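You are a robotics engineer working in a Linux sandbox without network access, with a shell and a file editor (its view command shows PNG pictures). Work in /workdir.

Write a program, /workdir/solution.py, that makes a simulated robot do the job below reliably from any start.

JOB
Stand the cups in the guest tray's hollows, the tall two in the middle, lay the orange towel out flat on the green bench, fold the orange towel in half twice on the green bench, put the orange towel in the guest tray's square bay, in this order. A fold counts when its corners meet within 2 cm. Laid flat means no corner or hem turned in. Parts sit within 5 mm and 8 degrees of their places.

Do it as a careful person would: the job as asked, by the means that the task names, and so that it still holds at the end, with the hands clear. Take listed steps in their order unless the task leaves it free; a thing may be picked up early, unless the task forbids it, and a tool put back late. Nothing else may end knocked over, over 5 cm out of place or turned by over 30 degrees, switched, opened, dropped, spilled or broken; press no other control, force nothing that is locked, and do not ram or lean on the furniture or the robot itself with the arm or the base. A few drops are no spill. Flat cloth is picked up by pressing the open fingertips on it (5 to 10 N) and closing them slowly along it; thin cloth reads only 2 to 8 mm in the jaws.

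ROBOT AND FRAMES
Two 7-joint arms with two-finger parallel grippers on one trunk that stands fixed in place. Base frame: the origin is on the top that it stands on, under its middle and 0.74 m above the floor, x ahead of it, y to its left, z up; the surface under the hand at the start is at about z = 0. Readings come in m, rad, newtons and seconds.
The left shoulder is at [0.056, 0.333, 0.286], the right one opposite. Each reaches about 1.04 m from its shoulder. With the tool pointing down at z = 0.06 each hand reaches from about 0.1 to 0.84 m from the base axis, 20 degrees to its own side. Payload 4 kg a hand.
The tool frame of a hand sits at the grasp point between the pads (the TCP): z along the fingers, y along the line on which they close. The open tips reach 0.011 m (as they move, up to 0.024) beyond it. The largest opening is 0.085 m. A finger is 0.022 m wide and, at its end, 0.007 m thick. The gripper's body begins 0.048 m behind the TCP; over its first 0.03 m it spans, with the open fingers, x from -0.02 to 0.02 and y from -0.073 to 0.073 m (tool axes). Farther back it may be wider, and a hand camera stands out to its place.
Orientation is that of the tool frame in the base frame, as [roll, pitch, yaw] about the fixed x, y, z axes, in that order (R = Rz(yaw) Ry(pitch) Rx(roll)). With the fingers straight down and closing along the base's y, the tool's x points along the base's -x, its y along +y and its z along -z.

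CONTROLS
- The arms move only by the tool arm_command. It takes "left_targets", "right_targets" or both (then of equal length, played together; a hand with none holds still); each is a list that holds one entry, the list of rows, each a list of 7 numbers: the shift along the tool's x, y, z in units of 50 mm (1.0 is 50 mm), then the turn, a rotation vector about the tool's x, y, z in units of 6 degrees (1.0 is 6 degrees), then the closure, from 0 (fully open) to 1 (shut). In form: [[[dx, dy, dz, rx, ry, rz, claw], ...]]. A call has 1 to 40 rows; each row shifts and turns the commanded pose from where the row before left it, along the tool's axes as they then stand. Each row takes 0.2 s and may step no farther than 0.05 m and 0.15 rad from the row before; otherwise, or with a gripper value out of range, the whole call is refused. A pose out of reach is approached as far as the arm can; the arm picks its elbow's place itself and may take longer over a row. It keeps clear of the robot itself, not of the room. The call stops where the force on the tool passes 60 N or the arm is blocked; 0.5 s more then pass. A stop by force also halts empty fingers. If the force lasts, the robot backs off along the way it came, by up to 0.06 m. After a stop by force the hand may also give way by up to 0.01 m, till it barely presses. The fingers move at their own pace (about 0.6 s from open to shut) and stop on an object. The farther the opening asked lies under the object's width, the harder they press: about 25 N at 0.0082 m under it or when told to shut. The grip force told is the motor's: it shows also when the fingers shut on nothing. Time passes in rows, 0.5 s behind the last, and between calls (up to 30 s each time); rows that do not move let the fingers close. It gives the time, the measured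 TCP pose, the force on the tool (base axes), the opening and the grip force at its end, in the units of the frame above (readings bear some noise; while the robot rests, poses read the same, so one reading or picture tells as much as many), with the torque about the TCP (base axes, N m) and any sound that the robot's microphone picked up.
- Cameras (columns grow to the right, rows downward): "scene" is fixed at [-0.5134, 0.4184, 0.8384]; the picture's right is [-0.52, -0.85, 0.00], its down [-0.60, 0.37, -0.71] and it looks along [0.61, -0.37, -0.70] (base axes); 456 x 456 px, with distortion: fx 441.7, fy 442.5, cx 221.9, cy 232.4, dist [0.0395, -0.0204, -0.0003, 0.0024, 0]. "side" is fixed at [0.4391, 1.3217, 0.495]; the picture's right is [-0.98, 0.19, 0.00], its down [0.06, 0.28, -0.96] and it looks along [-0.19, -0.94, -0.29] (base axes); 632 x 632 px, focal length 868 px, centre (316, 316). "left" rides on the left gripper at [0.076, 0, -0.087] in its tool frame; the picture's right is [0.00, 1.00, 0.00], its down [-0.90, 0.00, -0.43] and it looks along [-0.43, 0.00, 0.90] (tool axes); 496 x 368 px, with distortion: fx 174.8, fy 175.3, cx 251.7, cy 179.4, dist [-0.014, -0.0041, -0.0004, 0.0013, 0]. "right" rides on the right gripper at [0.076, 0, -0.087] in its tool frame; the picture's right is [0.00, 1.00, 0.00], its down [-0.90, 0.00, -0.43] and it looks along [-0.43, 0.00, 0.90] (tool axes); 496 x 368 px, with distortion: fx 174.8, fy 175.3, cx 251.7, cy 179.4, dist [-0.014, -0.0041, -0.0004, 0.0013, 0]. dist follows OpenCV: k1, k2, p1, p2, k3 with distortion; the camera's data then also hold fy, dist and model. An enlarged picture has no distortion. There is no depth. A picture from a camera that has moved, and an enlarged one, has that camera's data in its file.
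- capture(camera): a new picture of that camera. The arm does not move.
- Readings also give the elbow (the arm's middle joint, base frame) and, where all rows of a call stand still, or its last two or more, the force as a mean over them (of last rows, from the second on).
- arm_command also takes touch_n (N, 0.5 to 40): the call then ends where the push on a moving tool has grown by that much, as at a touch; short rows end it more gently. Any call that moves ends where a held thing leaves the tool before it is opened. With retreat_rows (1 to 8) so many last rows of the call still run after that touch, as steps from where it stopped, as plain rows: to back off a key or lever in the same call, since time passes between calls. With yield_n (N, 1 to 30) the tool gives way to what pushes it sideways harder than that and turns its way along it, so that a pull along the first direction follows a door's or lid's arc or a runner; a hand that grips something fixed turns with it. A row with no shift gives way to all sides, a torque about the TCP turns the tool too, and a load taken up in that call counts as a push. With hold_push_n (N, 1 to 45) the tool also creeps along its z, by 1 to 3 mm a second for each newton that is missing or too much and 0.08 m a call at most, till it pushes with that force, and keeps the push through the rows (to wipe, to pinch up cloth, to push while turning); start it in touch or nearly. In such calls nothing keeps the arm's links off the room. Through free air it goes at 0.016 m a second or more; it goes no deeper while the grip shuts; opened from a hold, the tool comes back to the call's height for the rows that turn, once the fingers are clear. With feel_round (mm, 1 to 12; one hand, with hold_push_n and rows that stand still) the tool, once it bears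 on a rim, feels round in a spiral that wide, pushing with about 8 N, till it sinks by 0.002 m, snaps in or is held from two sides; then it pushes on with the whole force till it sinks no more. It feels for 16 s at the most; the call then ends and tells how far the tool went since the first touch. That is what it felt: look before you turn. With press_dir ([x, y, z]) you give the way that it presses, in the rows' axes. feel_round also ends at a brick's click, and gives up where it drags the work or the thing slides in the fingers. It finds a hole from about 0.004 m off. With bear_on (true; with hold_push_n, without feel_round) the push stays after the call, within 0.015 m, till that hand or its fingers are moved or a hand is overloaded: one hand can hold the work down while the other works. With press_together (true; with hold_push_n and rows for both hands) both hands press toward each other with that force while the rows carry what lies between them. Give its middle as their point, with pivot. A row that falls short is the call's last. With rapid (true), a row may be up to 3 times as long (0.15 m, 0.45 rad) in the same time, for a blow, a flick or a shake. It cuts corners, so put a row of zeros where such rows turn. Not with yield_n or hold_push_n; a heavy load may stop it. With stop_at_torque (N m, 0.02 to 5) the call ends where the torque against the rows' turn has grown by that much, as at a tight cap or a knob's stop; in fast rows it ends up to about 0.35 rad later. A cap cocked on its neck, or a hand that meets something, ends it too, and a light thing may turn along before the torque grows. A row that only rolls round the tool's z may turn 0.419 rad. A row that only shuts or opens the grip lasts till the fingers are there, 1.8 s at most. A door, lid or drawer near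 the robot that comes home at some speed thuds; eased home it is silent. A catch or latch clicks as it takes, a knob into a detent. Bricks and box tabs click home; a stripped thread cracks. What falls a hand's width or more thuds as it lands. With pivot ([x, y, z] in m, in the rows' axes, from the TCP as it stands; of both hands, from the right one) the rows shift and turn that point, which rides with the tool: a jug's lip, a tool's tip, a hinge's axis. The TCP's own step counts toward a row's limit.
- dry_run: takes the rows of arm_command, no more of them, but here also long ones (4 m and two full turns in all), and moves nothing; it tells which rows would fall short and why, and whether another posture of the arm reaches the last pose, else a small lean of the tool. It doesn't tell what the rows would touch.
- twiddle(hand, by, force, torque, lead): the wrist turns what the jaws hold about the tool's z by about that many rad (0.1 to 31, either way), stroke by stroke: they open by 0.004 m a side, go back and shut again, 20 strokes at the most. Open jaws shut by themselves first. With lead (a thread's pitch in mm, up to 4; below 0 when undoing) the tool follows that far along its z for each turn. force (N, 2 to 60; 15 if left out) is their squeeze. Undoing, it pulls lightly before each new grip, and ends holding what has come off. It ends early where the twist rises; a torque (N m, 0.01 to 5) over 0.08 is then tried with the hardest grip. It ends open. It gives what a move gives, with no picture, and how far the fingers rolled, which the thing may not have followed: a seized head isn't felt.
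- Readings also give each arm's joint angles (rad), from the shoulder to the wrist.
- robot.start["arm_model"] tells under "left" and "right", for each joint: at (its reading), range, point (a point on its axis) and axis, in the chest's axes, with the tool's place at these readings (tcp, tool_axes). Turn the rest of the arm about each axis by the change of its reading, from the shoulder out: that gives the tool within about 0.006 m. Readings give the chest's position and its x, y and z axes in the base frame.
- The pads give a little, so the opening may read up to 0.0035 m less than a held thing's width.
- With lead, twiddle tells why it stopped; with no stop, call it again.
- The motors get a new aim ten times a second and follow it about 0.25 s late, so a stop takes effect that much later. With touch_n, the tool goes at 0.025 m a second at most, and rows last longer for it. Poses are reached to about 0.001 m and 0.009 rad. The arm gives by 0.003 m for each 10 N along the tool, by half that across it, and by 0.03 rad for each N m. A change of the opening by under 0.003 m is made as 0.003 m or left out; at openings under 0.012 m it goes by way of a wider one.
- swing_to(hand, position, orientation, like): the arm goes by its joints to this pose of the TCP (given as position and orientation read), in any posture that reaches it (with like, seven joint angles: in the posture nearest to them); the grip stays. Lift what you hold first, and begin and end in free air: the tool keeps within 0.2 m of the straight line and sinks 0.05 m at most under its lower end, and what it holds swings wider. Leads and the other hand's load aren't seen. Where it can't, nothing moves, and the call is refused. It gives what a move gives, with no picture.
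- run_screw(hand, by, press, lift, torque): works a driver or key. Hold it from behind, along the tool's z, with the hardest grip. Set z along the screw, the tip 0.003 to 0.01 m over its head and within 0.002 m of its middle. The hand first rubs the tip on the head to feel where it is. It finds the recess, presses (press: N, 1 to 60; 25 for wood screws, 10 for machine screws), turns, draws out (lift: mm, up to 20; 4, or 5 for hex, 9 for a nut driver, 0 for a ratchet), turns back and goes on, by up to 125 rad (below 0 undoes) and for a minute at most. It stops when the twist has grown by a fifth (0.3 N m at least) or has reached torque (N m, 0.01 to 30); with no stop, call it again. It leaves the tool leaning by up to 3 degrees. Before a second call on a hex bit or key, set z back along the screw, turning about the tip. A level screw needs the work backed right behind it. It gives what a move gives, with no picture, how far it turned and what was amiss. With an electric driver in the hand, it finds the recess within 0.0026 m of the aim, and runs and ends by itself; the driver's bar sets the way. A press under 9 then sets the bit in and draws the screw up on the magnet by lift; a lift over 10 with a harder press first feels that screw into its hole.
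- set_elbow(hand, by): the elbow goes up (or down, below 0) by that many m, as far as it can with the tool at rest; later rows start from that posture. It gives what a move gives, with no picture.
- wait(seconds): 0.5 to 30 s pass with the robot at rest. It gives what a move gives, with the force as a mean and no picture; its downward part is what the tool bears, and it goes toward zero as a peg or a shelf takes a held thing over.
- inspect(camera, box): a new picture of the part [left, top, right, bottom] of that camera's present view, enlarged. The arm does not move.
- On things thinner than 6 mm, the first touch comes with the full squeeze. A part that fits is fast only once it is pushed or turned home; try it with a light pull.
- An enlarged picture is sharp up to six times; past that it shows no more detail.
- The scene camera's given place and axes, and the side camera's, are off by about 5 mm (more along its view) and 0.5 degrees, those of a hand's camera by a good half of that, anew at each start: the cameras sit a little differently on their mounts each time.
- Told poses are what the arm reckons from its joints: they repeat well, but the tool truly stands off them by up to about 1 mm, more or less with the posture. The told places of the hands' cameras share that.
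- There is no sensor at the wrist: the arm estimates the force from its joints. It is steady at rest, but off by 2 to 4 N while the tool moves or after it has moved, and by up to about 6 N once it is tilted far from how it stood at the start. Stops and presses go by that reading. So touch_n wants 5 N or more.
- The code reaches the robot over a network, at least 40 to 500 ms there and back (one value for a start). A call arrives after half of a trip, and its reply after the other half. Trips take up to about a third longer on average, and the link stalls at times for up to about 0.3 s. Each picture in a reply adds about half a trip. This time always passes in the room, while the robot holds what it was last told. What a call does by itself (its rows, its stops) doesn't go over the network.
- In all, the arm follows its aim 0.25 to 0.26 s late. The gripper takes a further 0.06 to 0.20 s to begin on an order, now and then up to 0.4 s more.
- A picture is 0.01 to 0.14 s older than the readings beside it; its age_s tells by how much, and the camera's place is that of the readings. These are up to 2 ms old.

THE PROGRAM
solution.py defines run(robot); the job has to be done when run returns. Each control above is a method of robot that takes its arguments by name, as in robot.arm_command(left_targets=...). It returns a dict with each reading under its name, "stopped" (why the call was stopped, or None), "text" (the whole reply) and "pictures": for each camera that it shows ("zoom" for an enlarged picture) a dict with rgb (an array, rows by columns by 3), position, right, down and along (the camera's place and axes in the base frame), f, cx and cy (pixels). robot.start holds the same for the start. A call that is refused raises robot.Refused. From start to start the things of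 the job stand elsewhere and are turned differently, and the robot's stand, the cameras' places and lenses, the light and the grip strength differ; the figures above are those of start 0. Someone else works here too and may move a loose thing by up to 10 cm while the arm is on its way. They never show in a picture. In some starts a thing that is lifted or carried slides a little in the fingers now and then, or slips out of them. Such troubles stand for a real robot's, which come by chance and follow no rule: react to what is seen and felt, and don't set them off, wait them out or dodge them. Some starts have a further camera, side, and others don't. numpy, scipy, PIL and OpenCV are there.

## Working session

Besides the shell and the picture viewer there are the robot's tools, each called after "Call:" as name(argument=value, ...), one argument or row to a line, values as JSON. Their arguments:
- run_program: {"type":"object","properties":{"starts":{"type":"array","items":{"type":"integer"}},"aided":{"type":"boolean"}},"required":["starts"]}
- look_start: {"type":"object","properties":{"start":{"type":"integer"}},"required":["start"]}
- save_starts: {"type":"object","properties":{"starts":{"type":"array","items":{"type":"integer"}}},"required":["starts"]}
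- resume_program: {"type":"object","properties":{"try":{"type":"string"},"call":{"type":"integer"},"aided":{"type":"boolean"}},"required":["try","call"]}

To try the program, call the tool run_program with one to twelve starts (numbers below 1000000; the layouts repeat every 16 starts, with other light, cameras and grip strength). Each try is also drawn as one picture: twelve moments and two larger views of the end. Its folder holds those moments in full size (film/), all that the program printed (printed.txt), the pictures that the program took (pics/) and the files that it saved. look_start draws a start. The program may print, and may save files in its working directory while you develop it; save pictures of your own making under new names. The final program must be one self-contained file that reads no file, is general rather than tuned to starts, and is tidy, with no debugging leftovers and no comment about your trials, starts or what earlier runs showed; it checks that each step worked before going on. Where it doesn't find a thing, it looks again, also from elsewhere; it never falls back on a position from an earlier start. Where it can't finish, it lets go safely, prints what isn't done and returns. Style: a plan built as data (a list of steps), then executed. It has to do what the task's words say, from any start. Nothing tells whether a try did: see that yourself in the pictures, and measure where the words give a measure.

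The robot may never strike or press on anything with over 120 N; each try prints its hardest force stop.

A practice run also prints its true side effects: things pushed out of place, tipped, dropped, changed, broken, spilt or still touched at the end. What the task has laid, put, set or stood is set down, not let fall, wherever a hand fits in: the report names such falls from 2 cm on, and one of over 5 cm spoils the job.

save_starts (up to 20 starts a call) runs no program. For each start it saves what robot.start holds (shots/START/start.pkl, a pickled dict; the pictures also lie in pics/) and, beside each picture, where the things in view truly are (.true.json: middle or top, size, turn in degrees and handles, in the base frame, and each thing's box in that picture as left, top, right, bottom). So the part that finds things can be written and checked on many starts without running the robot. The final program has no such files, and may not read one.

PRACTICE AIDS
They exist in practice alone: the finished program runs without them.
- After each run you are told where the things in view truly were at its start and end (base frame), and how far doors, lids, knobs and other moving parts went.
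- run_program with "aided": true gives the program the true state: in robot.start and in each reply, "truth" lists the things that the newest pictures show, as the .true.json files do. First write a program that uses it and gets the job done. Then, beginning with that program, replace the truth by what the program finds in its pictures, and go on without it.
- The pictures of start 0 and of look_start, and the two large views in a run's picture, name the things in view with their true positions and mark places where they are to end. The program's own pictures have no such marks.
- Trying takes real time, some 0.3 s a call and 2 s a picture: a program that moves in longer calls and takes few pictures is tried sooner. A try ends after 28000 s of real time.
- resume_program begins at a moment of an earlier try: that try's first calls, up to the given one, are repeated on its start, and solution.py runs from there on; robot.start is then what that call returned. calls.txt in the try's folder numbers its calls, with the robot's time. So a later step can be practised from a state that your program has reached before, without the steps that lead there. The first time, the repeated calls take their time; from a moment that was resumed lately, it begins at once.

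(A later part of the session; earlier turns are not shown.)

```bash
cd /workdir && cat src/10_core.py
```

```text
"""Sets out a guest tray: cups into its hollows, the towel laid flat, folded twice and put in its bay."""
from dataclasses import astuple, dataclass, replace
from functools import cached_property
from itertools import permutations, product

import cv2
import numpy as np
from scipy import ndimage
from scipy.optimize import least_squares
from scipy.spatial.transform import Rotation

HANDS = ("left", "right")
SIDE = {"left": 1.0, "right": -1.0}
OTHER = {"left": "right", "right": "left"}

# The robot (m, rad).
MAX_OPENING = 0.085
UPPER_ARM, FOREARM, WRIST_TO_TCP = 0.42, 0.314, 0.31
WRIST_RANGE = (0.255, 0.72)          # distance from shoulder to wrist at which an arm moves freely
TURN_RANGE = (0.15, 6.1)             # heading from the arm's own bearing, toward its own side
ELBOW_SWING = 0.45                   # twist of the forearm from which on the elbow counts as swung out
LEANS = np.radians([0, 3, -3, 6, -6, 9, -9, 12, -12, 15, -15, 18, -18])
FINGERS_DOWN = np.diag([-1.0, 1.0, -1.0])
CAMERA_PLACE = np.array([0.076, 0.0, -0.087])
CAMERA_AXES = np.array([[0.0, 1.0, 0.0], [-0.9026, 0.0, -0.4305], [-0.4305, 0.0, 0.9026]]).T


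class Trouble(Exception):
    """A move or a step that did not work out."""


def unit(v):
    return np.asarray(v, float) / np.linalg.norm(v)


def dist(a, b):
    return float(np.linalg.norm(np.asarray(a) - np.asarray(b)))


def bearing(v):
    return float(np.arctan2(v[1], v[0]))


def toward(angle):
    return np.array([np.cos(angle), np.sin(angle)])


def leftward(v):
    return np.array([-v[1], v[0]])


def wrap(angle, period=2 * np.pi):
    return (angle + period / 2) % period - period / 2


def at_height(xy, z):
    xy = np.asarray(xy, float)
    return np.concatenate([xy, np.full(xy.shape[:-1] + (1,), z)], axis=-1)


def tip_reach(opening):
    """How far the fingertips stand beyond the TCP at this opening."""
    return 0.0238 - 0.0128 * (opening / MAX_OPENING) ** 3


# ---------------------------------------------------------------- moving

@dataclass(frozen=True)
class Pose:
    """A hand with its fingers down, by the place of its fingertips. The camera looks at them toward `heading` and
    the jaws close across it; `lean` carries the wrist toward the heading and `roll` to the right of it."""
    xy: np.ndarray
    z: float
    heading: float = 0.0
    opening: float = MAX_OPENING
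    lean: float = 0.0
    roll: float = 0.0

    @cached_property
    def axes(self):
        return Rotation.from_euler("ZYX", [self.heading, self.lean, self.roll]).as_matrix() @ FINGERS_DOWN

    @cached_property
    def position(self):
        """Where the TCP is."""
        return at_height(self.xy, self.z) - tip_reach(self.opening) * self.axes[:, 2]

    def but(self, **changes):
        return replace(self, **changes)

    def shifted(self, by=(0.0, 0.0), up=0.0):
        return replace(self, xy=self.xy + np.asarray(by), z=self.z + up)

    def turned(self, halves):
        """The same grip, with the hand turned by so many half turns."""
        sign = -1 if halves % 2 else 1
        return replace(self, heading=self.heading + halves * np.pi, lean=sign * self.lean, roll=sign * self.roll)

    @cached_property
    def balls(self):
        """Balls (x, y, z, radius) that fill the hand behind its fingers, the camera and the wrist."""
        knuckle = 0.026 + 0.28 * self.opening
        balls = np.array([[0, knuckle, -0.065, 0.025], [0, -knuckle, -0.065, 0.025], [*CAMERA_PLACE, 0.035],
                          [0.05, 0.02, -0.145, 0.03], [0.05, -0.02, -0.145, 0.03], [-0.038, 0, -0.115, 0.022],
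                          [0, 0, -0.11, 0.045],
                          [0, 0, -0.17, 0.048], [0, 0, -0.24, 0.052], [0, 0, -WRIST_TO_TCP, 0.06]])
        balls[:, :3] = self.position + balls[:, :3] @ self.axes.T
        return balls

    def blend(self, other, f):
        return Pose(*[(1 - f) * np.asarray(a) + f * np.asarray(b) for a, b in zip(astuple(self), astuple(other))])


class Rig:
    """The robot's arms, and the left hand's camera."""

    def __init__(self, robot):
        self.robot = robot
        self.state = dict(robot.start)
        chest = np.array(self.state["chest position"])
        self.shoulder = {h: np.array([0.06, 0.33 * SIDE[h], 0.0]) + chest for h in HANDS}
        self.lens = robot.start["pictures"].get("left")
        self.mount = np.zeros(6)
        self.far_limit = 0.64
        self.aim, self.pose = {}, {}
        for h in HANDS:
            self._take_reading(h, min(self.width(h), MAX_OPENING))

    def measured(self, hand):
        return (np.array(self.state[hand + "_position"], float),
                Rotation.from_euler("xyz", self.state[hand + "_orientation"]).as_matrix())

    def width(self, hand):
        return self.state[hand + "_width"]

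    def force(self, hand):
        return np.array(self.state[hand + "_force"], float)

    def read_pose(self, hand):
        return self._pose_at(hand, self.pose[hand].opening)

    def _pose_at(self, hand, opening):
        position, axes = self.measured(hand)
        heading, lean, roll = Rotation.from_matrix(axes @ FINGERS_DOWN).as_euler("ZYX")
        tips = position + tip_reach(opening) * axes[:, 2]
        wound = bearing(position - self.shoulder[hand]) + SIDE[hand] * (np.pi - self.state[hand + "_joint angles"][6])
        return Pose(tips[:2], tips[2], wound + wrap(heading - wound), opening, lean, roll)

    def _take_reading(self, hand, opening):
        self.aim[hand], self.pose[hand] = self.measured(hand), self._pose_at(hand, opening)

    def wrist_offset(self, hand, pose):
        return pose.position - WRIST_TO_TCP * pose.axes[:, 2] - self.shoulder[hand]

    def wrist_turn(self, hand, pose):
        return SIDE[hand] * (pose.heading - bearing(self.wrist_offset(hand, pose)))

    def reaches(self, hand, pose):
        return (WRIST_RANGE[0] <= np.linalg.norm(self.wrist_offset(hand, pose)) <= WRIST_RANGE[1]
                and TURN_RANGE[0] <= self.wrist_turn(hand, pose) <= TURN_RANGE[1])

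    def leaned(self, hand, pose):
        """This pose with the least lean at which the arm reaches it, or None."""
        tries = (pose.but(lean=pose.lean + lean) for lean in LEANS)
        return next((p for p in tries if self.reaches(hand, p)), None)

    def arm_balls(self, hand, pose):
        """Balls that fill the hand and the forearm, with the elbow up."""
        out = self.wrist_offset(hand, pose)
        reach = np.linalg.norm(out)
        along = (UPPER_ARM ** 2 - FOREARM ** 2 + reach ** 2) / (2 * reach)
        up = unit([0, 0, 1] - out * out[2] / reach ** 2)
        elbow = along * out / reach + np.sqrt(max(UPPER_ARM ** 2 - along ** 2, 0)) * up
        forearm = self.shoulder[hand] + np.linspace(out, elbow, 7)[1:]
        return np.vstack([pose.balls, at_height(forearm, 0.052)])

    def gap(self, ways):
        """The least room between the two arms as they go through their poses together."""
        pairs = ((self.arm_balls("left", p), self.arm_balls("right", q)) for p, q in zip(ways["left"], ways["right"]))
        return min((np.linalg.norm(a[:, None, :3] - b[:, :3], axis=-1) - a[:, 3:] - b[:, 3]).min() for a, b in pairs)

    def fits(self, hand, way):
        """Each way to turn these poses by half turns and lean them so that the arm reaches them all, with its cost."""
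        for halves in range(-3, 4):
            poses = [p.turned(halves) for p in way]
            if all(-0.5 < self.wrist_turn(hand, p) < 7 for p in poses):
                poses = [self.leaned(hand, p) for p in poses]
                if all(poses):
                    far_side = max((p.balls[:, 0] + p.balls[:, 3]).max() for p in poses) - self.far_limit
                    yield (max(abs(p.lean) for p in poses) + 20 * max(far_side, 0)
                           + 0.02 * abs(poses[0].heading - self.pose[hand].heading)), poses

    def fit(self, hand, way):
        """The easiest of these, or None."""
        return min(self.fits(hand, way), key=lambda fit: fit[0], default=(None, None))[1]

    def easiest_pair(self, choices, join=lambda ways: ways):
        """Of each hand's (cost, poses), the cheapest two that keep the arms apart, or None.
        `join` adapts the two ways to each other."""
        pairs = sorted(product(choices["left"], choices["right"]), key=lambda pair: pair[0][0] + pair[1][0])
        for room in (0.02, 0.006):
            for left, right in pairs[:40 if room > 0.01 else 300]:
                ways = join({"left": left[1], "right": right[1]})
                if self.gap(ways) > room:
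                    return ways
        return None

    def fit_all(self, ways):
        """These ways of one or both hands, fitted to the arms."""
        if len(ways) == 2:
            fitted = self.easiest_pair({h: list(self.fits(h, way)) for h, way in ways.items()})
        else:
            fitted = {h: self.fit(h, way) for h, way in ways.items()}
        if not (fitted and all(fitted.values())):
            raise Trouble("the hands do not get there")
        return fitted

    def _poses(self, ways, step):
        poses = {h: [self.pose[h]] for h in ways}
        for goals in zip(*ways.values()):
            legs = [(poses[h][-1], goal) for h, goal in zip(ways, goals)]
            count = max(max(dist(a.position, b.position) / step,
                            dist((a.heading, a.lean, a.roll), (b.heading, b.lean, b.roll)) / 0.125) for a, b in legs)
            count = max(1, int(np.ceil(count - 1e-6)))
            for h, (a, b) in zip(ways, legs):
                poses[h] += [a.blend(b, (i + 1) / count) for i in range(count)]
        return {h: p[1:] for h, p in poses.items()}

    def _rows(self, hand, poses):
        position, axes = self.aim[hand]
        rows = []
        for pose in poses:
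            shift = axes.T @ (pose.position - position) / 0.05
            turn = Rotation.from_matrix(axes.T @ pose.axes).as_rotvec() / np.radians(6)
            claw = np.clip(1 - pose.opening / MAX_OPENING, 0, 1)
            rows.append([float(v) for v in (*shift, *turn, claw)])
            position, axes = pose.position, pose.axes
        return [rows]

    def call(self, control, **arguments):
        try:
            reply = getattr(self.robot, control)(**arguments)
        except self.robot.Refused as refusal:
            raise Trouble(f"{control} was refused ({refusal})")
        self.state.update(reply)
        note_reply(self, control, reply)  # DEV
        return reply

    def move(self, ways, step=0.04, pressing=False, **options):
        """Take each hand through its list of poses, together. Returns True where a touch or a lost
        load ended the move early; raises Trouble where an arm was blocked or fell short."""
        poses = self._poses(ways, step)
        for first in range(0, len(next(iter(poses.values()))), 40):
            part = {h: p[first:first + 40] for h, p in poses.items()}
            reply = self.call("arm_command", **{h + "_targets": self._rows(h, p) for h, p in part.items()}, **options)
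            astray = max(dist(self.measured(h)[0], p[-1].position) for h, p in part.items()) > 0.012
            for h, p in part.items():
                if reply["stopped"] or astray:
                    self._take_reading(h, p[-1].opening)
                else:
                    self._arrive(h, p[-1], 0.0 if pressing else 0.5)
            if reply["stopped"] and "blocked" not in reply["stopped"]:
                return True
            if reply["stopped"] or astray:
                raise Trouble("an arm did not get to its pose")
        return False

    def _arrive(self, hand, goal, share):
        """Keep track of the pose that the robot aims at, which the next rows start from."""
        position, axes = self.measured(hand)
        lag = Rotation.from_matrix(goal.axes.T @ axes).as_rotvec()
        self.aim[hand] = (goal.position + share * (position - goal.position),
                          goal.axes @ Rotation.from_rotvec(share * lag).as_matrix())
        self.pose[hand] = goal

    def go(self, hand, *poses, **options):
        return self.move({hand: list(poses)}, **options)

    def round_shoulder(self, hand, start, end, f):
        """The pose at share f of the way from start to end, on a curve round the shoulder."""
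        a, b = start.xy - self.shoulder[hand][:2], end.xy - self.shoulder[hand][:2]
        out = (1 - f) * np.linalg.norm(a) + f * np.linalg.norm(b)
        return start.blend(end, f).but(xy=self.shoulder[hand][:2] + out * toward((1 - f) * bearing(a) + f * bearing(b)))

    def travel(self, goals, height=0.11):
        """Take the hands to these poses over everything on the bench."""
        ways = {}
        for h, goal in goals.items():
            start, end = (p.but(z=max(p.z, height)) for p in (self.pose[h], goal))
            ways[h] = [start] + [self.round_shoulder(h, start, end, f) for f in (0.25, 0.5, 0.75, 1.0)] + [goal]
        self.move(ways, step=0.042)
        for h in goals:
            self.raise_elbow(h)

    def raise_elbow(self, hand):
        """Bring the elbow back over the arm if it has swung out."""
        if abs(self.state[hand + "_joint angles"][4]) > ELBOW_SWING:
            self.call("set_elbow", hand=hand, by=0.3)
            self._take_reading(hand, self.pose[hand].opening)

    def parked(self, hand, heading):
        return Pose(np.array([0.38, 0.48 * SIDE[hand]]), 0.22, SIDE[hand] * np.clip(SIDE[hand] * heading, 0.7, 6.3))

    def park(self, hand):
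        goal = self.parked(hand, self.pose[hand].heading)
        if dist(self.pose[hand].position, goal.position) > 0.01:
            self.travel({hand: goal})

    def approach(self, goals):
        """Travel so that the hands do their turning while they are well apart."""
        self.park("right")
        if "right" not in goals:
            return self.travel(goals)
        left = goals.get("left", self.parked("left", self.pose["left"].heading))
        self.travel({"left": left, "right": self.parked("right", goals["right"].heading)})
        self.travel({"right": goals["right"]})

    def unwind(self):
        """Bring both arms to the posture that all moves reckon with: shoulder forward, elbow up."""
        for h in HANDS:
            angles = self.state[h + "_joint angles"]
            if angles[1] < 0 or angles[5] < 0 or max(abs(angles[2]), abs(angles[4])) > 2.2:
                ready = Pose(self.pose[h].xy, 0.3, SIDE[h] * 1.0 + bearing(self.wrist_offset(h, self.pose[h])))
                self.call("swing_to", hand=h, position=ready.position.tolist(), like=[0, 0.4, 0, 1.5, 0, 1.3, np.pi - 1.0],
                          orientation=Rotation.from_matrix(ready.axes).as_euler("xyz").tolist())
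                self._take_reading(h, MAX_OPENING)

    def picture(self):
        return Picture(self.call("capture", camera="left")["pictures"]["left"], self.mount)

    def close_up(self, points):
        """An enlarged picture that holds these points."""
        position, axes = self.measured("left")
        seen = (points - position - axes @ CAMERA_PLACE) @ axes @ CAMERA_AXES
        pixels = [self.lens["cx"], self.lens["cy"]] + self.lens["f"] * seen[:, :2] / np.maximum(seen[:, 2:], 0.02)
        size = np.array(self.lens["rgb"].shape[1::-1])
        low = np.clip(pixels.min(0), 0, size - 40)
        high = np.clip(pixels.max(0), low + 40, size)
        return Picture(self.call("inspect", camera="left", box=[int(v) for v in (*low, *high)])["pictures"]["zoom"], self.mount)


# ---------------------------------------------------------------- pictures

class Picture:
    """A picture with its camera. `mount` corrects the camera's told place (m) and axes (rad)."""

    def __init__(self, data, mount=None):
        self.data = data
        self.rgb = np.asarray(data["rgb"], np.float32)
        self.axes = np.stack([data["right"], data["down"], data["along"]], axis=1).astype(float)
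        self.position = np.array(data["position"], float)
        if mount is not None:
            self.position = self.position + self.axes @ mount[:3]
            self.axes = self.axes @ Rotation.from_rotvec(mount[3:]).as_matrix()
        self.focal = np.array([data["f"], data.get("fy", data["f"])])
        self.centre = np.array([data["cx"], data["cy"]])

    def project(self, points):
        seen = (points - self.position) @ self.axes
        depth = np.maximum(seen[..., 2], 1e-3)
        x, y = np.clip(seen[..., 0] / depth, -2, 2), np.clip(seen[..., 1] / depth, -2, 2)
        if self.data.get("dist") is not None:
            k1, k2, p1, p2, k3 = self.data["dist"]
            r2 = x * x + y * y
            k = 1 + r2 * (k1 + r2 * (k2 + r2 * k3))
            x, y = (x * k + 2 * p1 * x * y + p2 * (r2 + 2 * x * x), y * k + p1 * (r2 + 2 * y * y) + 2 * p2 * x * y)
        return self.centre + self.focal * np.stack([x, y], axis=-1)

    def on_plane(self, pixels, z):
        """Where pixels of an enlarged picture lie at height z."""
        rays = at_height((pixels - self.centre) / self.focal, 1.0) @ self.axes.T
        return (self.position + rays * ((z - self.position[2]) / rays[..., 2])[..., None])[..., :2]

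    def sample(self, points):
        """The colours at a grid of points, and which of these are in the picture."""
        pixels = self.project(points).astype(np.float32)
        inside = np.all((pixels >= 1) & (pixels <= np.array(self.rgb.shape[1::-1]) - 2), axis=-1)
        colours = cv2.remap(self.rgb, pixels[..., 0], pixels[..., 1], cv2.INTER_LINEAR, borderMode=cv2.BORDER_REPLICATE)
        return colours, inside


def redness(rgb):
    return np.log((rgb[..., 0] + 3) / (rgb[..., 1] + 3))


def yellowness(rgb):
    return np.log((rgb[..., 1] + 3) / (rgb[..., 2] + 3))


class TopView:
    """A picture laid out on the plane at height z: rows run along x, columns along y."""

    def __init__(self, picture, centre, half, z, cell=0.001):
        self.picture, self.cell = picture, cell
        self.origin = np.asarray(centre, float) - half
        counts = np.round(2 * np.broadcast_to(half, 2) / cell).astype(int) + 1
        self.grid = self.origin + cell * np.stack(np.indices(counts), axis=-1)
        self.rgb, self.seen = picture.sample(at_height(self.grid, z))
        smooth = cv2.GaussianBlur(self.rgb, (0, 0), 0.8)
        red, yellow = redness(smooth), yellowness(smooth)
        green = self.seen & (red < 0.08) & (red > -0.25) & (yellow - red > 0.13)
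        self.bench = np.median(smooth[green], axis=0) if green.sum() > 200 else np.array([130.0, 140.0, 118.0])
        self.red = red - redness(self.bench)
        self.yellow = yellow - yellowness(self.bench)

    def place(self, cells):
        return self.origin + self.cell * np.asarray(cells, float)

    def value(self, field, xy):
        cells = (np.asarray(xy) - self.origin) / self.cell
        return ndimage.map_coordinates(np.asarray(field, np.float32), np.moveaxis(cells, -1, 0), order=1)


def square(centre, half, z):
    return at_height(centre + half * np.array([[1, 1], [1, -1], [-1, -1], [-1, 1]]), z)


def disc(radius):
    return cv2.getStructuringElement(cv2.MORPH_ELLIPSE, (2 * radius + 1, 2 * radius + 1))


def opened(mask, radius):
    return cv2.morphologyEx(mask.astype(np.uint8), cv2.MORPH_OPEN, disc(radius)) > 0
```

```bash
cd /workdir && cat src/30_outline.py src/40_cloth.py src/45_spread.py
```

```text
# ---------------------------------------------------------------- seeing the towel

TOWEL_SIDE = 0.275


class Outline:
    """The towel's outline on a top view, counter-clockwise in steps of 2 mm."""

    def __init__(self, view, mask):
        self.view, self.mask = view, mask
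        self.area = mask.sum() * view.cell ** 2
        self.centre = view.grid[mask].mean(axis=0)
        self.whole = not (ndimage.binary_dilation(mask, iterations=3) & ~ndimage.binary_erosion(view.seen)).any()
        contours, _ = cv2.findContours(mask.astype(np.uint8), cv2.RETR_EXTERNAL, cv2.CHAIN_APPROX_NONE)
        line = view.place(max(contours, key=len)[:, 0, ::-1])
        if cv2.contourArea(line.astype(np.float32), True) < 0:
            line = line[::-1]
        line = ndimage.gaussian_filter1d(line, 1.0, axis=0, mode="wrap")
        line = np.vstack([line, line[:1]])
        run = np.concatenate([[0], np.cumsum(np.linalg.norm(np.diff(line, axis=0), axis=1))])
        self.line = np.stack([np.interp(np.arange(0, run[-1], 0.002), run, line[:, k]) for k in (0, 1)], axis=1)

    def angles(self, steps):
        """The inner angle at each point of the outline, between the points so many steps before and after."""
        ahead, behind = np.roll(self.line, -steps, 0) - self.line, np.roll(self.line, steps, 0) - self.line
        return (np.arctan2(behind[:, 1], behind[:, 0]) - np.arctan2(ahead[:, 1], ahead[:, 0])) % (2 * np.pi)

    def tips(self):
        """Indices of the points where the outline comes to a tip."""
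        angle = (self.angles(7) + self.angles(14)) / 2
        sharpest = ndimage.minimum_filter1d(angle, 21, mode="wrap")
        return np.flatnonzero((angle == sharpest) & (angle < np.radians(140)))

    def inward(self, index):
        near = self.line[np.arange(index - 16, index + 17) % len(self.line)]
        return unit(near.mean(axis=0) - self.line[index])

    def stretch(self, first, last):
        return self.line[np.arange(first, first + (last - first) % len(self.line) + 1) % len(self.line)]

    @cached_property
    def quad(self):
        return fit_quad(self.line)

    @cached_property
    def corners(self):
        """The points of the outline that are nearest to the quad's corners."""
        return self.line[np.linalg.norm(self.line[:, None] - self.quad, axis=-1).argmin(axis=0)]

    @property
    def sides(self):
        return np.linalg.norm(np.roll(self.corners, -1, 0) - self.corners, axis=1)

    @property
    def lacks(self):
        """For each corner of the quad, how far short of it the cloth ends."""
        return np.linalg.norm(self.corners - self.quad, axis=1)

    def cover(self, points):
        """The share of each row of points that lies on cloth."""
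        return self.view.value(self.mask, points).mean(axis=-1)


def find_towel(view, tray=None):
    """The outline of the largest orange patch. Over the tray only a full orange counts, as the wood is near it."""
    strong = opened((view.red > 0.45) & (view.yellow > 0.1) & view.seen, max(1, round(0.004 / view.cell)))
    weak = (view.red > 0.24) & (view.yellow > -0.05) & view.seen
    if tray is not None:
        wood = tray.covers(view.grid, 0.012)
        weak &= ~wood | (ndimage.binary_dilation(strong, disc(max(1, round(0.003 / view.cell)))) & (view.red > 0.42))
    labels, count = ndimage.label(opened(weak, 1))
    if count == 0:
        return None
    seeds = ndimage.sum(strong, labels, np.arange(1, count + 1)) * view.cell ** 2
    if seeds.max() < 0.003:
        return None
    return Outline(view, ndimage.binary_fill_holes(labels == 1 + np.argmax(seeds)))


def rank_edges(outline):
    """Pairs of tips, likeliest first, that may be the two ends of one hem."""
    tips, angle = outline.tips(), outline.angles(14)
    ranked = []
    for first, last in permutations(tips, 2):
        a, b = outline.line[first], outline.line[last]
        between, span = outline.stretch(first, last), dist(a, b)
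        if span < 0.15 or 0.002 * len(between) > 1.6 * span:
            continue
        inward = (between - a) @ leftward(unit(b - a))
        crooked = 0.5 * np.abs(inward).mean() + 2.5 * np.maximum(inward, 0).mean()
        blunt = sum(max(0.0, angle[i] - np.radians(95)) for i in (first, last))
        misfit = max(0.4 * (TOWEL_SIDE - span), 2 * (span - TOWEL_SIDE - 0.008), 0)
        ranked.append((crooked + 0.03 * blunt + misfit, first, last))
    return sorted(ranked)


def fit_quad(line):
    """The four corners, counter-clockwise, where straight lines along an outline's four sides meet."""
    corners = cv2.boxPoints(cv2.minAreaRect((1000 * line).astype(np.float32))).astype(float) / 1000
    if cv2.contourArea(corners.astype(np.float32), True) < 0:
        corners = corners[::-1]
    for band in (0.03, 0.012, 0.006):
        sides = []
        for a, b in zip(corners, np.roll(corners, -1, 0)):
            along = (line - a) @ unit(b - a) / dist(a, b)
            near = line[(along > 0.12) & (along < 0.88) & (np.abs((line - a) @ leftward(unit(b - a))) < band)]
            if len(near) < 10:
                near = np.array([a, b])
            dx, dy, x, y = cv2.fitLine((1000 * near).astype(np.float32), cv2.DIST_L1, 0, 0.01, 0.001).ravel()
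            sides.append([-dy, dx, (dx * y - dy * x) / 1000])
        sides = np.array(sides, float)
        corners = np.array([np.linalg.lstsq(sides[[k - 1, k], :2], sides[[k - 1, k], 2], rcond=None)[0] for k in range(4)])
    return corners

# ---------------------------------------------------------------- handling cloth

LAYER = 0.0012                       # thickness of one layer of the towel
PRESS = 0.0034                       # how far under the touch the fingertips aim, for about 7 N
CLOSING = 0.007                      # how far the jaws close in one row of a pinch


def together(ways, index):
    return {h: way[index] for h, way in ways.items()}


def press_on(rig, poses, layers, depth):
    """Bring the fingertips down on so many layers of cloth; gives the poses that press `depth` under the touch."""
    rig.approach({h: p.but(z=0.1) for h, p in poses.items()})
    rig.move({h: [p.but(z=layers * LAYER + above) for above in (0.018, 0.006, -0.0027)] for h, p in poses.items()}, pressing=True)
    return {h: p.but(z=rig.read_pose(h).z - depth) for h, p in poses.items()}


def pinch(rig, grips, stays, layers=1, depth=PRESS, closing=CLOSING):
    """Press the open fingertips on the cloth and close them along it; gives the hands that then hold it.
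    `stays` points to the finger that stays in place, or is zero where both move."""
    rows = round(max(p.opening for p in grips.values()) / closing)
    ways = {}
    for h, start in press_on(rig, grips, layers, depth).items():
        shut = start.shifted(stays[h] * start.opening / 2).but(opening=0.0)
        ways[h] = ([start.blend(shut, f) for f in np.linspace(0, 1, rows + 1)]
                   + [shut.shifted(up=up) for up in (depth, depth + 0.002, 0.01, 0.025)])
    rig.move(ways)
    note('HELD', [rig.width(h) for h in grips]); show(rig, 'pinched')  # DEV
    return [h for h in grips if holds(rig, h, layers)]


def holds(rig, hand, layers=1):
    return rig.width(hand) > 2 * LAYER * (layers - 0.6)


def smooth_out(rig, openings, stays, layers=1):
    """Let go with the fingertips pressed on the cloth, which draws the pinched ridge flat."""
    rows = max(4, round(max(openings.values()) / 0.009))
    ways = {}
    for h, opening in openings.items():
        shut = rig.pose[h].but(z=layers * LAYER - 0.0012)
        apart = shut.shifted(-stays[h] * opening / 2).but(opening=opening)
        ways[h] = [shut.blend(apart, f) for f in np.linspace(0, 1, rows + 1)] + [apart.shifted(up=up) for up in (0.002, 0.02, 0.08)]
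    rig.move(ways)
    show(rig, 'released')  # DEV


def inner_fingers(grips):
    """For each hand, the way to its finger that is nearer to the other hand."""
    middle = np.mean([p.xy for p in grips.values()], axis=0)
    across = {h: leftward(toward(p.heading)) for h, p in grips.items()}
    return {h: across[h] * np.sign(across[h] @ (middle - p.xy)) for h, p in grips.items()}


def both_fingers(grips):
    return {h: np.zeros(2) for h in grips}

# ---------------------------------------------------------------- laying the towel flat

PINCH = 0.035                        # opening of the jaws for a pinch of one layer
HANG = 0.305                         # height from which the towel hangs free by an edge
HANG_BY_CORNER = 0.41
LAYING = ((0.0, 0.275), (0.02, 0.254), (0.085, 0.236), (0.14, 0.19), (0.32, 0.016), (0.34, 0.006))  # run, height


def spots_near(outline, index, heading):
    """Grips near a tip of the outline that have cloth under and between both fingers, with their costs."""
    pad = np.array(list(product((-0.009, -0.003, 0.003, 0.009), (PINCH / 2 + 0.002, PINCH / 2 + 0.008))))
    between = np.array(list(product((-0.009, 0, 0.009), np.linspace(-PINCH / 2, PINCH / 2, 7))))
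    offsets = 0.003 * np.array(list(product(range(-18, 19), repeat=2)))
    places = outline.line[index] + offsets[np.argsort(np.linalg.norm(offsets, axis=1))]
    spots = []
    for turn in np.radians(range(-60, 61, 15)):
        axes = np.array([toward(heading + turn), leftward(toward(heading + turn))])
        covered = [outline.cover(places[:, None] + part @ axes) for part in (between, pad, -pad)]
        good = places[(covered[0] > 0.95) & (covered[1] > 0.7) & (covered[2] > 0.7)]
        spots += [(dist(place, outline.line[index]) + 0.006 * abs(turn), Pose(place, 0.0, heading + turn, PINCH))
                  for place in good[:81:40]]
    return sorted(spots, key=lambda spot: spot[0])


@dataclass
class Edge:
    """An edge of the towel to lift it by: the outline's points at its ends, by hand."""
    outline: Outline
    ends: dict
    inward: np.ndarray
    clean: bool

    @property
    def middle(self):
        return self.outline.line[list(self.ends.values())].mean(axis=0)

    @property
    def along(self):
        return unit(self.outline.line[self.ends["left"]] - self.outline.line[self.ends["right"]])

    @property
    def heading(self):
        return bearing(self.along) - np.pi / 2

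    @property
    def onward(self):
        """Whether the edge gets laid away from the robot (1) or toward it (-1), so that the same face stays up."""
        return -np.sign(self.inward @ toward(self.heading))

    def spots(self, hand):
        if not self.clean:
            return spots_near(self.outline, self.ends[hand], self.heading)
        end, along = self.outline.line[self.ends[hand]], -SIDE[hand] * self.along
        return [(deeper, Pose(end + (0.026 + deeper) * along + (0.012 + deeper / 2) * self.inward, 0.0, self.heading, PINCH))
                for deeper in (0.0, 0.009, 0.018)]

    def way(self, hand, grip, centre):
        """The poses of one hand: pinch, turn the edge square to the robot, hang, lay down."""
        half = dist(*self.outline.line[list(self.ends.values())]) / 2 - 0.04
        start = centre - [0.21 if self.onward > 0 else -0.155, 0]
        across = leftward(toward(grip.heading))
        shut = grip.shifted(-SIDE[hand] * np.sign(across @ self.along) * across * PINCH / 2).but(opening=0.0)
        turning = [Pose((1 - f) * self.middle + f * start + SIDE[hand] * half * leftward(toward((1 - f) * self.heading)),
                        0.11 + f * (HANG - 0.11), grip.heading - f * self.heading, 0.0, (1 - f) * grip.lean)
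                   for f in np.linspace(0, 1, 4)]
        return [grip, shut] + turning + [turning[-1].shifted([self.onward * run, 0]).but(z=z) for run, z in LAYING]


@dataclass
class Laid:
    """What the hands know of the edge that they laid down last."""
    middle: np.ndarray
    onward: float
    trusted: bool                    # it was a single hem, and laying it once more is worth a try

    def is_same(self, edge):
        return dist(edge.middle, self.middle) < 0.06


def likely_edges(outline, laid):
    """The outline's edges, those first that most likely are one hem from corner to corner."""
    edges = []
    for cost, first, last in rank_edges(outline):
        a, b = outline.line[first], outline.line[last]
        ends = dict(zip(("right", "left"), sorted((first, last), key=lambda i: bearing(outline.line[i] + [0.1, 0]))))
        edge = Edge(outline, ends, leftward(unit(b - a)), cost < 0.012 and dist(a, b) > 0.25)
        if laid and laid.is_same(edge):
            cost += -0.01 if laid.trusted else 0.04
        edges.append((cost, edge))
    return [edge for _, edge in sorted(edges, key=lambda pair: pair[0])]


def held_apart(ways, span):
    """These ways, with the hands so far apart from the lift on."""
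    middles = [(p.xy + q.xy) / 2 for p, q in zip(*ways.values())]
    return {h: way[:2] + [p.but(xy=m + span / 2 * unit(p.xy - m)) for p, m in zip(way[2:], middles[2:])] for h, way in ways.items()}


def plan_spread(rig, edge, centre, allowed):
    """The cheapest pair of ways for this edge that keeps the arms apart, or None."""
    choices = {h: [] for h in HANDS}
    for h in HANDS:
        spots = [spot for spot in edge.spots(h) if allowed(spot[1])][:4]
        for (cost, grip), lean in product(spots, (0, 0.12, -0.12)):
            choices[h] += [(cost + 0.04 * effort, way) for effort, way in rig.fits(h, edge.way(h, grip.but(lean=lean), centre))]
    slack = 0.006 if edge.clean else 0.0
    return rig.easiest_pair(choices, lambda ways: held_apart(ways, dist(ways["left"][1].xy, ways["right"][1].xy) + slack))


def spread(job, edge, ways):
    """Lift the towel by both ends of an edge, draw that edge taut and lay the towel down, dragging it out."""
    rig, grips = job.rig, together(ways, 0)
    holding = pinch(rig, grips, inner_fingers(grips))
    if len(holding) < 2:
        job.missed += [grips[h].xy for h in HANDS if h not in holding]
        return smooth_out(rig, {h: 0.04 for h in HANDS}, inner_fingers(grips))
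    hem = edge.clean and max(rig.width(h) for h in HANDS) < 2.3 * LAYER
    again = job.laid is not None and job.laid.is_same(edge)
    job.missed, job.laid = [], Laid((ways["left"][-1].xy + ways["right"][-1].xy) / 2, edge.onward, hem and not again)
    rig.move({h: way[2:6] for h, way in ways.items()}, step=0.035)
    show(rig, 'hang')  # DEV
    if not edge.clean and all(holds(rig, h) for h in HANDS):
        rig.move({h: way[5:6] for h, way in held_apart(ways, 0.29).items()}, step=0.003, touch_n=6)
        ways = held_apart(ways, dist(rig.pose["left"].xy, rig.pose["right"].xy) - 0.002)
        note('SPAN', dist(rig.pose["left"].xy, rig.pose["right"].xy))  # DEV
    holding = [h for h in HANDS if holds(rig, h)]
    if len(holding) == 2:
        rig.move({h: way[6:] for h, way in ways.items()}, step=0.025)
        smooth_out(rig, {h: PINCH for h in HANDS}, inner_fingers(rig.pose))
    elif holding:
        job.laid = None
        rig.park(OTHER[holding[0]])
        rig.go(holding[0], *held_apart(ways, 0.001)[holding[0]][6:], step=0.025)
        smooth_out(rig, {holding[0]: PINCH}, both_fingers(holding))


def hang_out(job, tips):
    """Lift the towel by its top layer at one of these tips, so that it falls open, and lay it down at length."""
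    rig, towel = job.rig, job.towel
    start = job.work - [0.23, 0]
    for index, hand in product(tips, ("right", "left")):
        outward = -towel.inward(index)
        spots = [spot for _, spot in spots_near(towel, index, bearing(outward) + np.pi / 2) if job.allows(spot)]
        if not spots:
            continue
        grip = spots[0].but(opening=PINCH - 0.004)
        shut = grip.but(opening=0.0)
        hanging = shut.but(xy=start, z=HANG_BY_CORNER, heading=grip.heading - wrap(bearing(outward)))
        laying = ((0.02, 0.36), (0.08, 0.32), (0.36, 0.016), (0.38, 0.006))
        way = rig.fit(hand, [grip, shut.but(z=0.2), shut.blend(hanging, 0.5).but(xy=job.work, z=0.36), hanging]
                      + [hanging.shifted([run, 0]).but(z=z) for run, z in laying])
        if way:
            break
    else:
        raise Trouble("no hand gets to a corner of the towel")
    if pinch(rig, {hand: way[0]}, both_fingers([hand])):
        job.missed, job.laid = [], None
        rig.go(hand, *way[1:], step=0.03)
    else:
        job.missed.append(grip.xy)
    smooth_out(rig, {hand: PINCH}, both_fingers([hand]))


def stretch(rig, first, second, by):
    """Press a fingertip on the towel at each of two places and slide them apart, which draws out the folds between."""
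    places = dict(zip(("right", "left"), sorted((first, second), key=lambda p: p[1] + 0.6 * p[0])))
    tips = {h: Pose(places[h], 0.0, 0.0, 0.012) for h in HANDS}
    tips = together(rig.fit_all({h: [p, p.shifted(by * unit(p.xy - places[OTHER[h]]))] for h, p in tips.items()}), 0)
    down = press_on(rig, tips, 1, 0.002)
    apart = {h: p.shifted(by * unit(p.xy - places[OTHER[h]])) for h, p in down.items()}
    rig.move({h: [down[h].blend(p, f) for f in np.linspace(0, 1, 7)] + [p] + [p.shifted(up=up) for up in (0.004, 0.02, 0.08)]
              for h, p in apart.items()})


def stretch_side(rig, outline, side):
    a, b = outline.quad[side], outline.quad[(side + 1) % 4]
    along = unit(b - a)
    stretch(rig, a + 0.032 * along + 0.025 * leftward(along), b - 0.032 * along + 0.025 * leftward(along),
            (TOWEL_SIDE - outline.sides[side]) / 2 + 0.006)
```

```bash
cd /workdir && cat src/50_fold.py dev/e16.py dev/devhead.py dev/mk.sh dev/seq.py dev/pack.py dev/sum9.py
```

```text
# ---------------------------------------------------------------- folding the towel

AHEAD, LEFT = np.eye(2)
RUN_UP = 0.2                         # how far a hanging fold is dragged as it is laid down


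def from_side(quad, way):
    """The quad's corners, starting with those of the side that faces this way."""
    return np.roll(quad, -np.argmax((quad + np.roll(quad, -1, 0)) @ way), 0)


def folding_way(grip, way, end, low):
    """The poses that lift a pinched middle line till both halves hang, and lay them down toward `way`."""
    top = TOWEL_SIDE / 2 - grip.opening / 2
    last = grip.but(xy=end, opening=0.0, heading=grip.heading + wrap(bearing(way) + np.pi / 2 - grip.heading, np.pi))
    laying = [last.shifted(-way * run).but(z=z) for run, z in (
        (RUN_UP, top + 0.012), (0.17, top - 0.004), (0.12, top - 0.018), (0.06, 0.45 * top), (0.02, low + 0.008), (0, low))]
    return [grip, grip.but(opening=0.0).blend(laying[0], 0.3).but(z=0.08)] + laying


def let_fall(rig, hands, way, wipe, opening=0.03):
    """Open the jaws, and wipe the fold over toward `way` with the finger that is behind it."""
    apart = {h: rig.pose[h].shifted(way * 0.003).but(opening=opening) for h in hands}
    rig.move({h: [rig.pose[h].blend(p, 0.5), p, p, p.shifted(way * wipe, 0.004), p.shifted(way * wipe).but(z=0.06),
                  p.shifted(way * wipe).but(z=0.11)] for h, p in apart.items()}, step=0.015)


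def lay_over(rig, ways, way):
    rig.move({h: poses[1:3] for h, poses in ways.items()}, step=0.025)
    gaps(rig, 'hang', way)  # DEV
    rig.move({h: poses[3:] for h, poses in ways.items()}, step=0.02)
    gaps(rig, 'laid', way)  # DEV
    let_fall(rig, ways, way, 0.035)


def fold_once(job):
    """Both hands pinch the ends of the middle line. The hem that was smoothed last goes underneath."""
    rig, way = job.rig, AHEAD * (job.laid.onward if job.laid else -1)
    a, b, c, d = from_side(job.towel.quad, -LEFT)
    ends = {"right": (a + b) / 2, "left": (c + d) / 2}
    line = unit(ends["left"] - ends["right"])
    back = leftward(line) * np.sign(leftward(line) @ -way)
    half = dist(*ends.values()) / 2 - 0.02
    ways = rig.fit_all({h: folding_way(Pose(ends[h] - SIDE[h] * 0.02 * line + 0.004 * back, 0.0, bearing(line), 0.036),
                                       way, job.work + 0.065 * way + SIDE[h] * half * LEFT, 0.012) for h in HANDS})
    if len(pinch(rig, together(ways, 0), both_fingers(HANDS))) < 2:
        return smooth_out(rig, {h: 0.04 for h in HANDS}, both_fingers(HANDS))
    job.laid = Laid(job.work + 0.065 * way, way[0], False)
    lay_over(rig, ways, way)


def fold_again(job, opening=0.069, depth=0.005, closing=0.005, shift=0.004):
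    """The left hand pinches the middle of the strip through both layers, and lays it down toward the tray."""
    rig = job.rig
    a, b, c, d = from_side(job.towel.quad, AHEAD * job.laid.onward)
    length = unit(b - a + c - d) * job.laid.onward
    middle = (a + b + c + d) / 4
    middle = middle + (((c + d) / 2 - middle) @ length - shift) * length
    grip = Pose(middle + 0.004 * unit(a + b - c - d), 0.0, bearing(length) - np.pi / 2, opening)
    ways = rig.fit_all({"left": folding_way(grip, LEFT, np.array([job.tray.bay[0], job.work[1] + 0.07]), 0.014)})
    pinch(rig, together(ways, 0), both_fingers(ways), 2, depth, closing)
    if not 2.3 * LAYER < rig.width("left") < 5 * LAYER:
        smooth_out(rig, {"left": opening + 0.006}, both_fingers(ways), 2)
        return False
    lay_over(rig, ways, LEFT)
    return True


def carry_to_bay(job, depth=0.035):
    """Take the packet by its fold and draw it over the tray's rim into the bay."""
    rig = job.rig
    a, b, _, _ = from_side(job.towel.quad, LEFT)
    inward, opening = leftward(unit(b - a)), depth + 0.012
    grip = Pose((a + b) / 2 + inward * (depth - opening / 2), 0.0, bearing(-inward) - np.pi / 2, opening)
    lifted = grip.shifted(inward * opening / 2 + 0.02 * LEFT).but(z=0.045, opening=0.0)
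    end = Pose(job.tray.bay + LEFT * (0.069 - 0.6 * depth), 0.021, 0.0, 0.0)
    way = rig.fit_all({"left": [grip, lifted] + [end.shifted(-LEFT * run).but(z=z) for run, z in (
        (0.2, 0.055), (0.08, 0.05), (0.02, 0.027), (0, 0.021))]})["left"]
    pinch(rig, {"left": way[0]}, {"left": inward}, 4)
    rig.go("left", *way[1:], step=0.02)
    let_fall(rig, ["left"], LEFT, 0.02, 0.026)
def variant(): return int(os.getcwd().split('start')[-1].split('/')[0].split('_')[0])
def gaps(rig,tag,way):
    C=np.array(true_towel(rig)['own_corners'])[:,:2]; note('GAPS',tag,'along',np.round(1000*C@way).astype(int),'across',np.round(1000*C@leftward(way)).astype(int),true_towel(rig)['lies_open'],true_towel(rig)['top_z'])
class T:
    def covers(self,grid,m): return np.all(np.abs(grid-self.c)<np.array([0.132,0.122])+m,axis=-1)
TRAY=T()
class Job:
    def __init__(s,robot):
        if 'left' not in robot.start['pictures']: robot.start['pictures']['left']=robot.capture(camera='left')['pictures']['left']
        s.rig=Rig(robot); c=TRAY.c=np.array({6:[.37,.23],9:[.37,.38],11:[.42,.28]}.get(variant()%16,[.42,.23])); s.tray=TRAY; TRAY.bay=c+[0.032,0]
        s.work=np.array([c[0]+0.01,min(0.0,c[1]-0.32)]); s.laid=None; s.missed=[]; s.off=np.zeros(2)
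    def allows(s,p): return not TRAY.covers(p.xy,0.03) and all(dist(p.xy,m)>0.009 for m in s.missed)
    def look(s,c,half=0.2,tag='s',z=0.003):
        rig=s.rig; rig.park('right')
        for _ in range(3):
            at=np.array([min(c[0]+0.02,0.5),max(c[1],-0.12)])
            rig.travel({'left':rig.fit('left',[Pose(at,0.33,0.0 if at[1]<0.2 else 0.7)])[0]})
            P=rig.close_up(square(c,half,0)); v=TopView(P,c,half+0.03,z); o=find_towel(v,TRAY)
            if o.whole: break
            c=o.centre
        if tag=='s' and o.area<0.035: v=TopView(P,c,half+0.03,0.012); o=find_towel(v,TRAY)
        show(rig,tag); save_view(tag,v,o.line[o.tips()],rig); s.towel=o
        if tag=='s': note('AREA',o.area,o.sides,o.lacks,true_towel(rig)['lies_open'])
def flatten(job,N=10,corner=None):
    st=0; best=0; idle=0; rig=job.rig
    for k in range(N+1):
        o=job.towel; near=o.area>0.069 and o.lacks.max()<0.016
        if near and o.lacks.max()<(0.009 if st<2 else 0.012) and o.area>0.072 and o.sides.min()>(0.263 if st<2 else 0.259): return True
        if k==N: return False
        idle=0 if o.area>best+0.003 else idle+1; best=max(best,o.area)
        if near and st<2: note('IRON'); stretch_side(rig,o,o.sides.argmin()); st+=1; idle=0
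        else:
            st=0; ways=None
            if corner is None and (idle<3 or job.missed):
                for edge in likely_edges(o,job.laid):
                    ways=plan_spread(rig,edge,job.work,job.allows)
                    if ways: break
            if ways:
                G=together(ways,0); note('EDGE',edge.clean,rig.gap(ways),G); save_view('plan',o.view,[p.xy for p in G.values()],rig,[[o.line[i] for i in edge.ends.values()]])
                spread(job,edge,ways)
            else:
                tips=sorted(o.tips(),key=(lambda i:o.angles(14)[i]) if corner is None else lambda i:dist(o.line[i],corner)); note('HANGOUT'); save_view('plan',o.view,[o.line[tips[0]]],rig)
                hang_out(job,tips); best=0
                if not job.missed: corner=None
        job.look(job.work)
def shift(job):
    o=job.towel; o.__dict__['quad']=o.quad+job.off
def main(robot):
    job=Job(robot); rig=job.rig; K=variant(); rig.unwind(); job.look(np.array(true_towel(rig)['centre'][:2]),0.16); corner=None
    for cycle in range(2):
        note('VAR cycle',cycle)
        if not flatten(job,corner=corner): return
        C=np.array(true_towel(rig)['own_corners'])[:,:2]; job.off=C.mean(0)-job.towel.corners.mean(0); note('OFF',job.off); shift(job)
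        fold_once(job); job.look(job.work,0.18,'fold1'); gaps(rig,'1',AHEAD*job.laid.onward)
        V=[(0.069,0.005,0.005),(0.08,0.005,0.005),(0.069,0.0026,0.005),(0.069,0.005,0.014)][(K+cycle)%4]; note('VAR',*V)
        for k in range(3):
            shift(job)
            if fold_again(job,V[0]+0.005*[0,1,-1][k],*V[1:]): break
            job.look(job.work,0.18,'fold1'); gaps(rig,'1',AHEAD*job.laid.onward)
        job.look(job.work+[0.02,0],0.14,'fold2',0.006); gaps(rig,'2',LEFT); note('LACK',job.towel.lacks)
        corner=job.towel.centre+0.07*np.array([-job.laid.onward,-1])
    shift(job); carry_to_bay(job); gaps(rig,'bay',LEFT); bay=TRAY.bay; note('BAY',np.array(true_towel(rig)['centre'][:2])-bay)
    rig.travel({'left':rig.fit('left',[Pose(bay,0.25,0.7)])[0]}); save_view('bay',TopView(rig.close_up(square(bay,0.14,0)),bay,0.16,0.008),(),rig)
def run(robot):
    try: main(robot)
    except Exception:
        import traceback; note(traceback.format_exc()); print('failed')

# ---- dev only
import os, time, pickle
def note(*a):
    with open('log.txt','a') as f: print(*[np.round(x,4).tolist() if isinstance(x,np.ndarray) else round(x,4) if isinstance(x,float) else x for x in a],file=f)
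def note_reply(rig,control,r):
    if control in('capture','inspect'): return
    ex={k:v for k,v in r.items() if not k.startswith(('left_','right_','chest','left joints','right joints','stopped in')) and k not in('text','t','pictures','truth','stopped')}
    note('  t',r.get('t'),control[:3],*[f"| {h[0]} {np.round(r[h+'_position'],4).tolist()} F{r[h+'_force']} w{r[h+'_width']} g{r[h+'_gripper_force']} ez{r[h+'_elbow'][2]:.2f} q{np.round(r[h+'_joint angles'],1).tolist()}".replace(', ',',') for h in HANDS],str(r['stopped'] or '')[:90],str(ex or '')[:300])
def true_towel(rig):
    t=[t for t in rig.state.get('truth',[]) if t['name']=='orange towel']; return t[0] if t else None
def show(rig,tag=''):
    t=true_towel(rig)
    if t: note('TOWEL',tag,t['own_corners'],t['lies_open'],t['top_z'])
COUNT=[0]
def save_view(tag,view,marks=(),rig=None,lines=()):
    COUNT[0]+=1
    im=np.ascontiguousarray(np.clip(view.rgb*view.seen[...,None],0,255).astype(np.uint8)[...,::-1])
    px=lambda p:tuple(int(round(v)) for v in ((np.asarray(p[:2])-view.origin)/view.cell)[::-1])
    for p in marks: cv2.circle(im,px(p),4,(255,255,255),1)
    for a,b in lines: cv2.line(im,px(a),px(b),(255,255,0),1)
    t=rig and true_towel(rig)
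    if t:
        for p in t['own_corners']: cv2.circle(im,px(p),2,(255,0,0),-1)
    cv2.imwrite(f'v{COUNT[0]:02d}_{tag}.png',im)
    d=dict(view.picture.data); d['truth']=t; d['used']=(view.picture.position,view.picture.axes); d['origin']=view.origin; d['shape']=view.seen.shape
    pickle.dump(d,open(f'v{COUNT[0]:02d}_{tag}.pkl','wb'))
#!/bin/bash
cd /workdir; cat src/10_core.py dev/devhead.py "$@" > solution.py; python3 -m py_compile solution.py && date
from PIL import Image,ImageDraw
import glob,sys
run=sys.argv[1]; ks=sys.argv[2].split(','); pats=sys.argv[3].split(','); n=int(sys.argv[4]); S=int(sys.argv[5]) if len(sys.argv)>5 else 250; half=int(sys.argv[6]) if len(sys.argv)>6 else 200
W=Image.new('RGB',(n*S,len(ks)*S))
for r,k in enumerate(ks):
    fs=[f for f in sorted(glob.glob(f'/workdir/runs/{run}_start{k}/v*.png')) if f[:-4].split('_')[-1] in pats]
    for i,f in enumerate(fs[:n]):
        im=Image.open(f).convert('RGB'); w,h=im.size; q=min(half,w//2); im=im.crop((w//2-q,h//2-q,w//2+q,h//2+q)).resize((S,S),Image.LANCZOS); ImageDraw.Draw(im).text((2,2),k+' '+f.split('/')[-1][:-4],fill=(0,0,255)); W.paste(im,(S*i,S*r))
W.save('/workdir/tmp/m.png')
import sys,glob
from PIL import Image,ImageDraw
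run,tags=sys.argv[1],sys.argv[2].split(','); S=int(sys.argv[3]) if len(sys.argv)>3 else 240; q=int(sys.argv[4]) if len(sys.argv)>4 else 125
D=sorted(glob.glob(f'/workdir/runs/{run}_start*'),key=lambda d:int(d.split('start')[1])); n=min(6,len(D))
W=Image.new('RGB',(n*S,S*len(tags)*((len(D)+5)//6)))
for i,d in enumerate(D):
    for j,t in enumerate(tags):
        fs=sorted(glob.glob(f'{d}/v*_{t}.png'))
        if not fs: continue
        im=Image.open(fs[-1]).convert('RGB'); w,h=im.size; im=im.crop((w//2-q,h//2-q,w//2+q,h//2+q)).resize((S,S),Image.LANCZOS); ImageDraw.Draw(im).text((2,2),d.split('start')[1]+' '+t,fill=(0,0,255)); W.paste(im,(S*(i%6),S*(j+len(tags)*(i//6))))
W.save('/workdir/tmp/m.png')
import sys,re,ast,numpy as np,glob
run=sys.argv[1]
for d in sorted(glob.glob(f'/workdir/runs/{run}_start*'),key=lambda d:int(d.split('start')[1])):
    out=[d.split('start')[1]+':']; L=open(d+'/log.txt').read().split('\n')
    for l in L:
        if l.startswith('HELD'): out.append('H'+'/'.join(str(round(1e3*x,1)) for x in ast.literal_eval(l[5:])))
        if l.startswith('AREA'):
            m=re.match(r'AREA (\S+) (\[.*?\]) (\[.*?\]) (\S+)',l); out.append(f"A{m[1][3:]}(L{min(ast.literal_eval(m[2]))*1e3:.0f},c{max(ast.literal_eval(m[3]))*1e3:.0f},{m[4]})")
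        if l.startswith(('IRON','HANGOUT')): out.append(l.lower())
        if l.startswith('LACK'): out.append(f'lack{max(ast.literal_eval(l[5:]))*1e3:.0f}')
        if l.startswith('VAR'): out.append('\n    '+l)
        m=re.match(r'GAPS (\S+) along (\[.*?\]) across (\[.*?\]) (\S+) (\S+)',l)
        if m:
            C=np.array([ast.literal_eval(m[2]),ast.literal_eval(m[3])]).T; D=np.linalg.norm(C[:,None]-C,axis=-1)
            g=np.sort(D,axis=1)[:,1].max() if D.max()>150 else D.max(); out.append(f"{m[1]}={g:.0f}"+(f"(z{float(m[5])*1e3:.0f})" if m[1] in('1','2','bay') else ''))
        if l.startswith('BAY'): out.append(l)
        if 'Error' in l or 'Trouble:' in l: out.append('!!'+l[-60:]+' :: '+[x for x in L if x.startswith('  t')][-1][-230:])
    print(*out)
```

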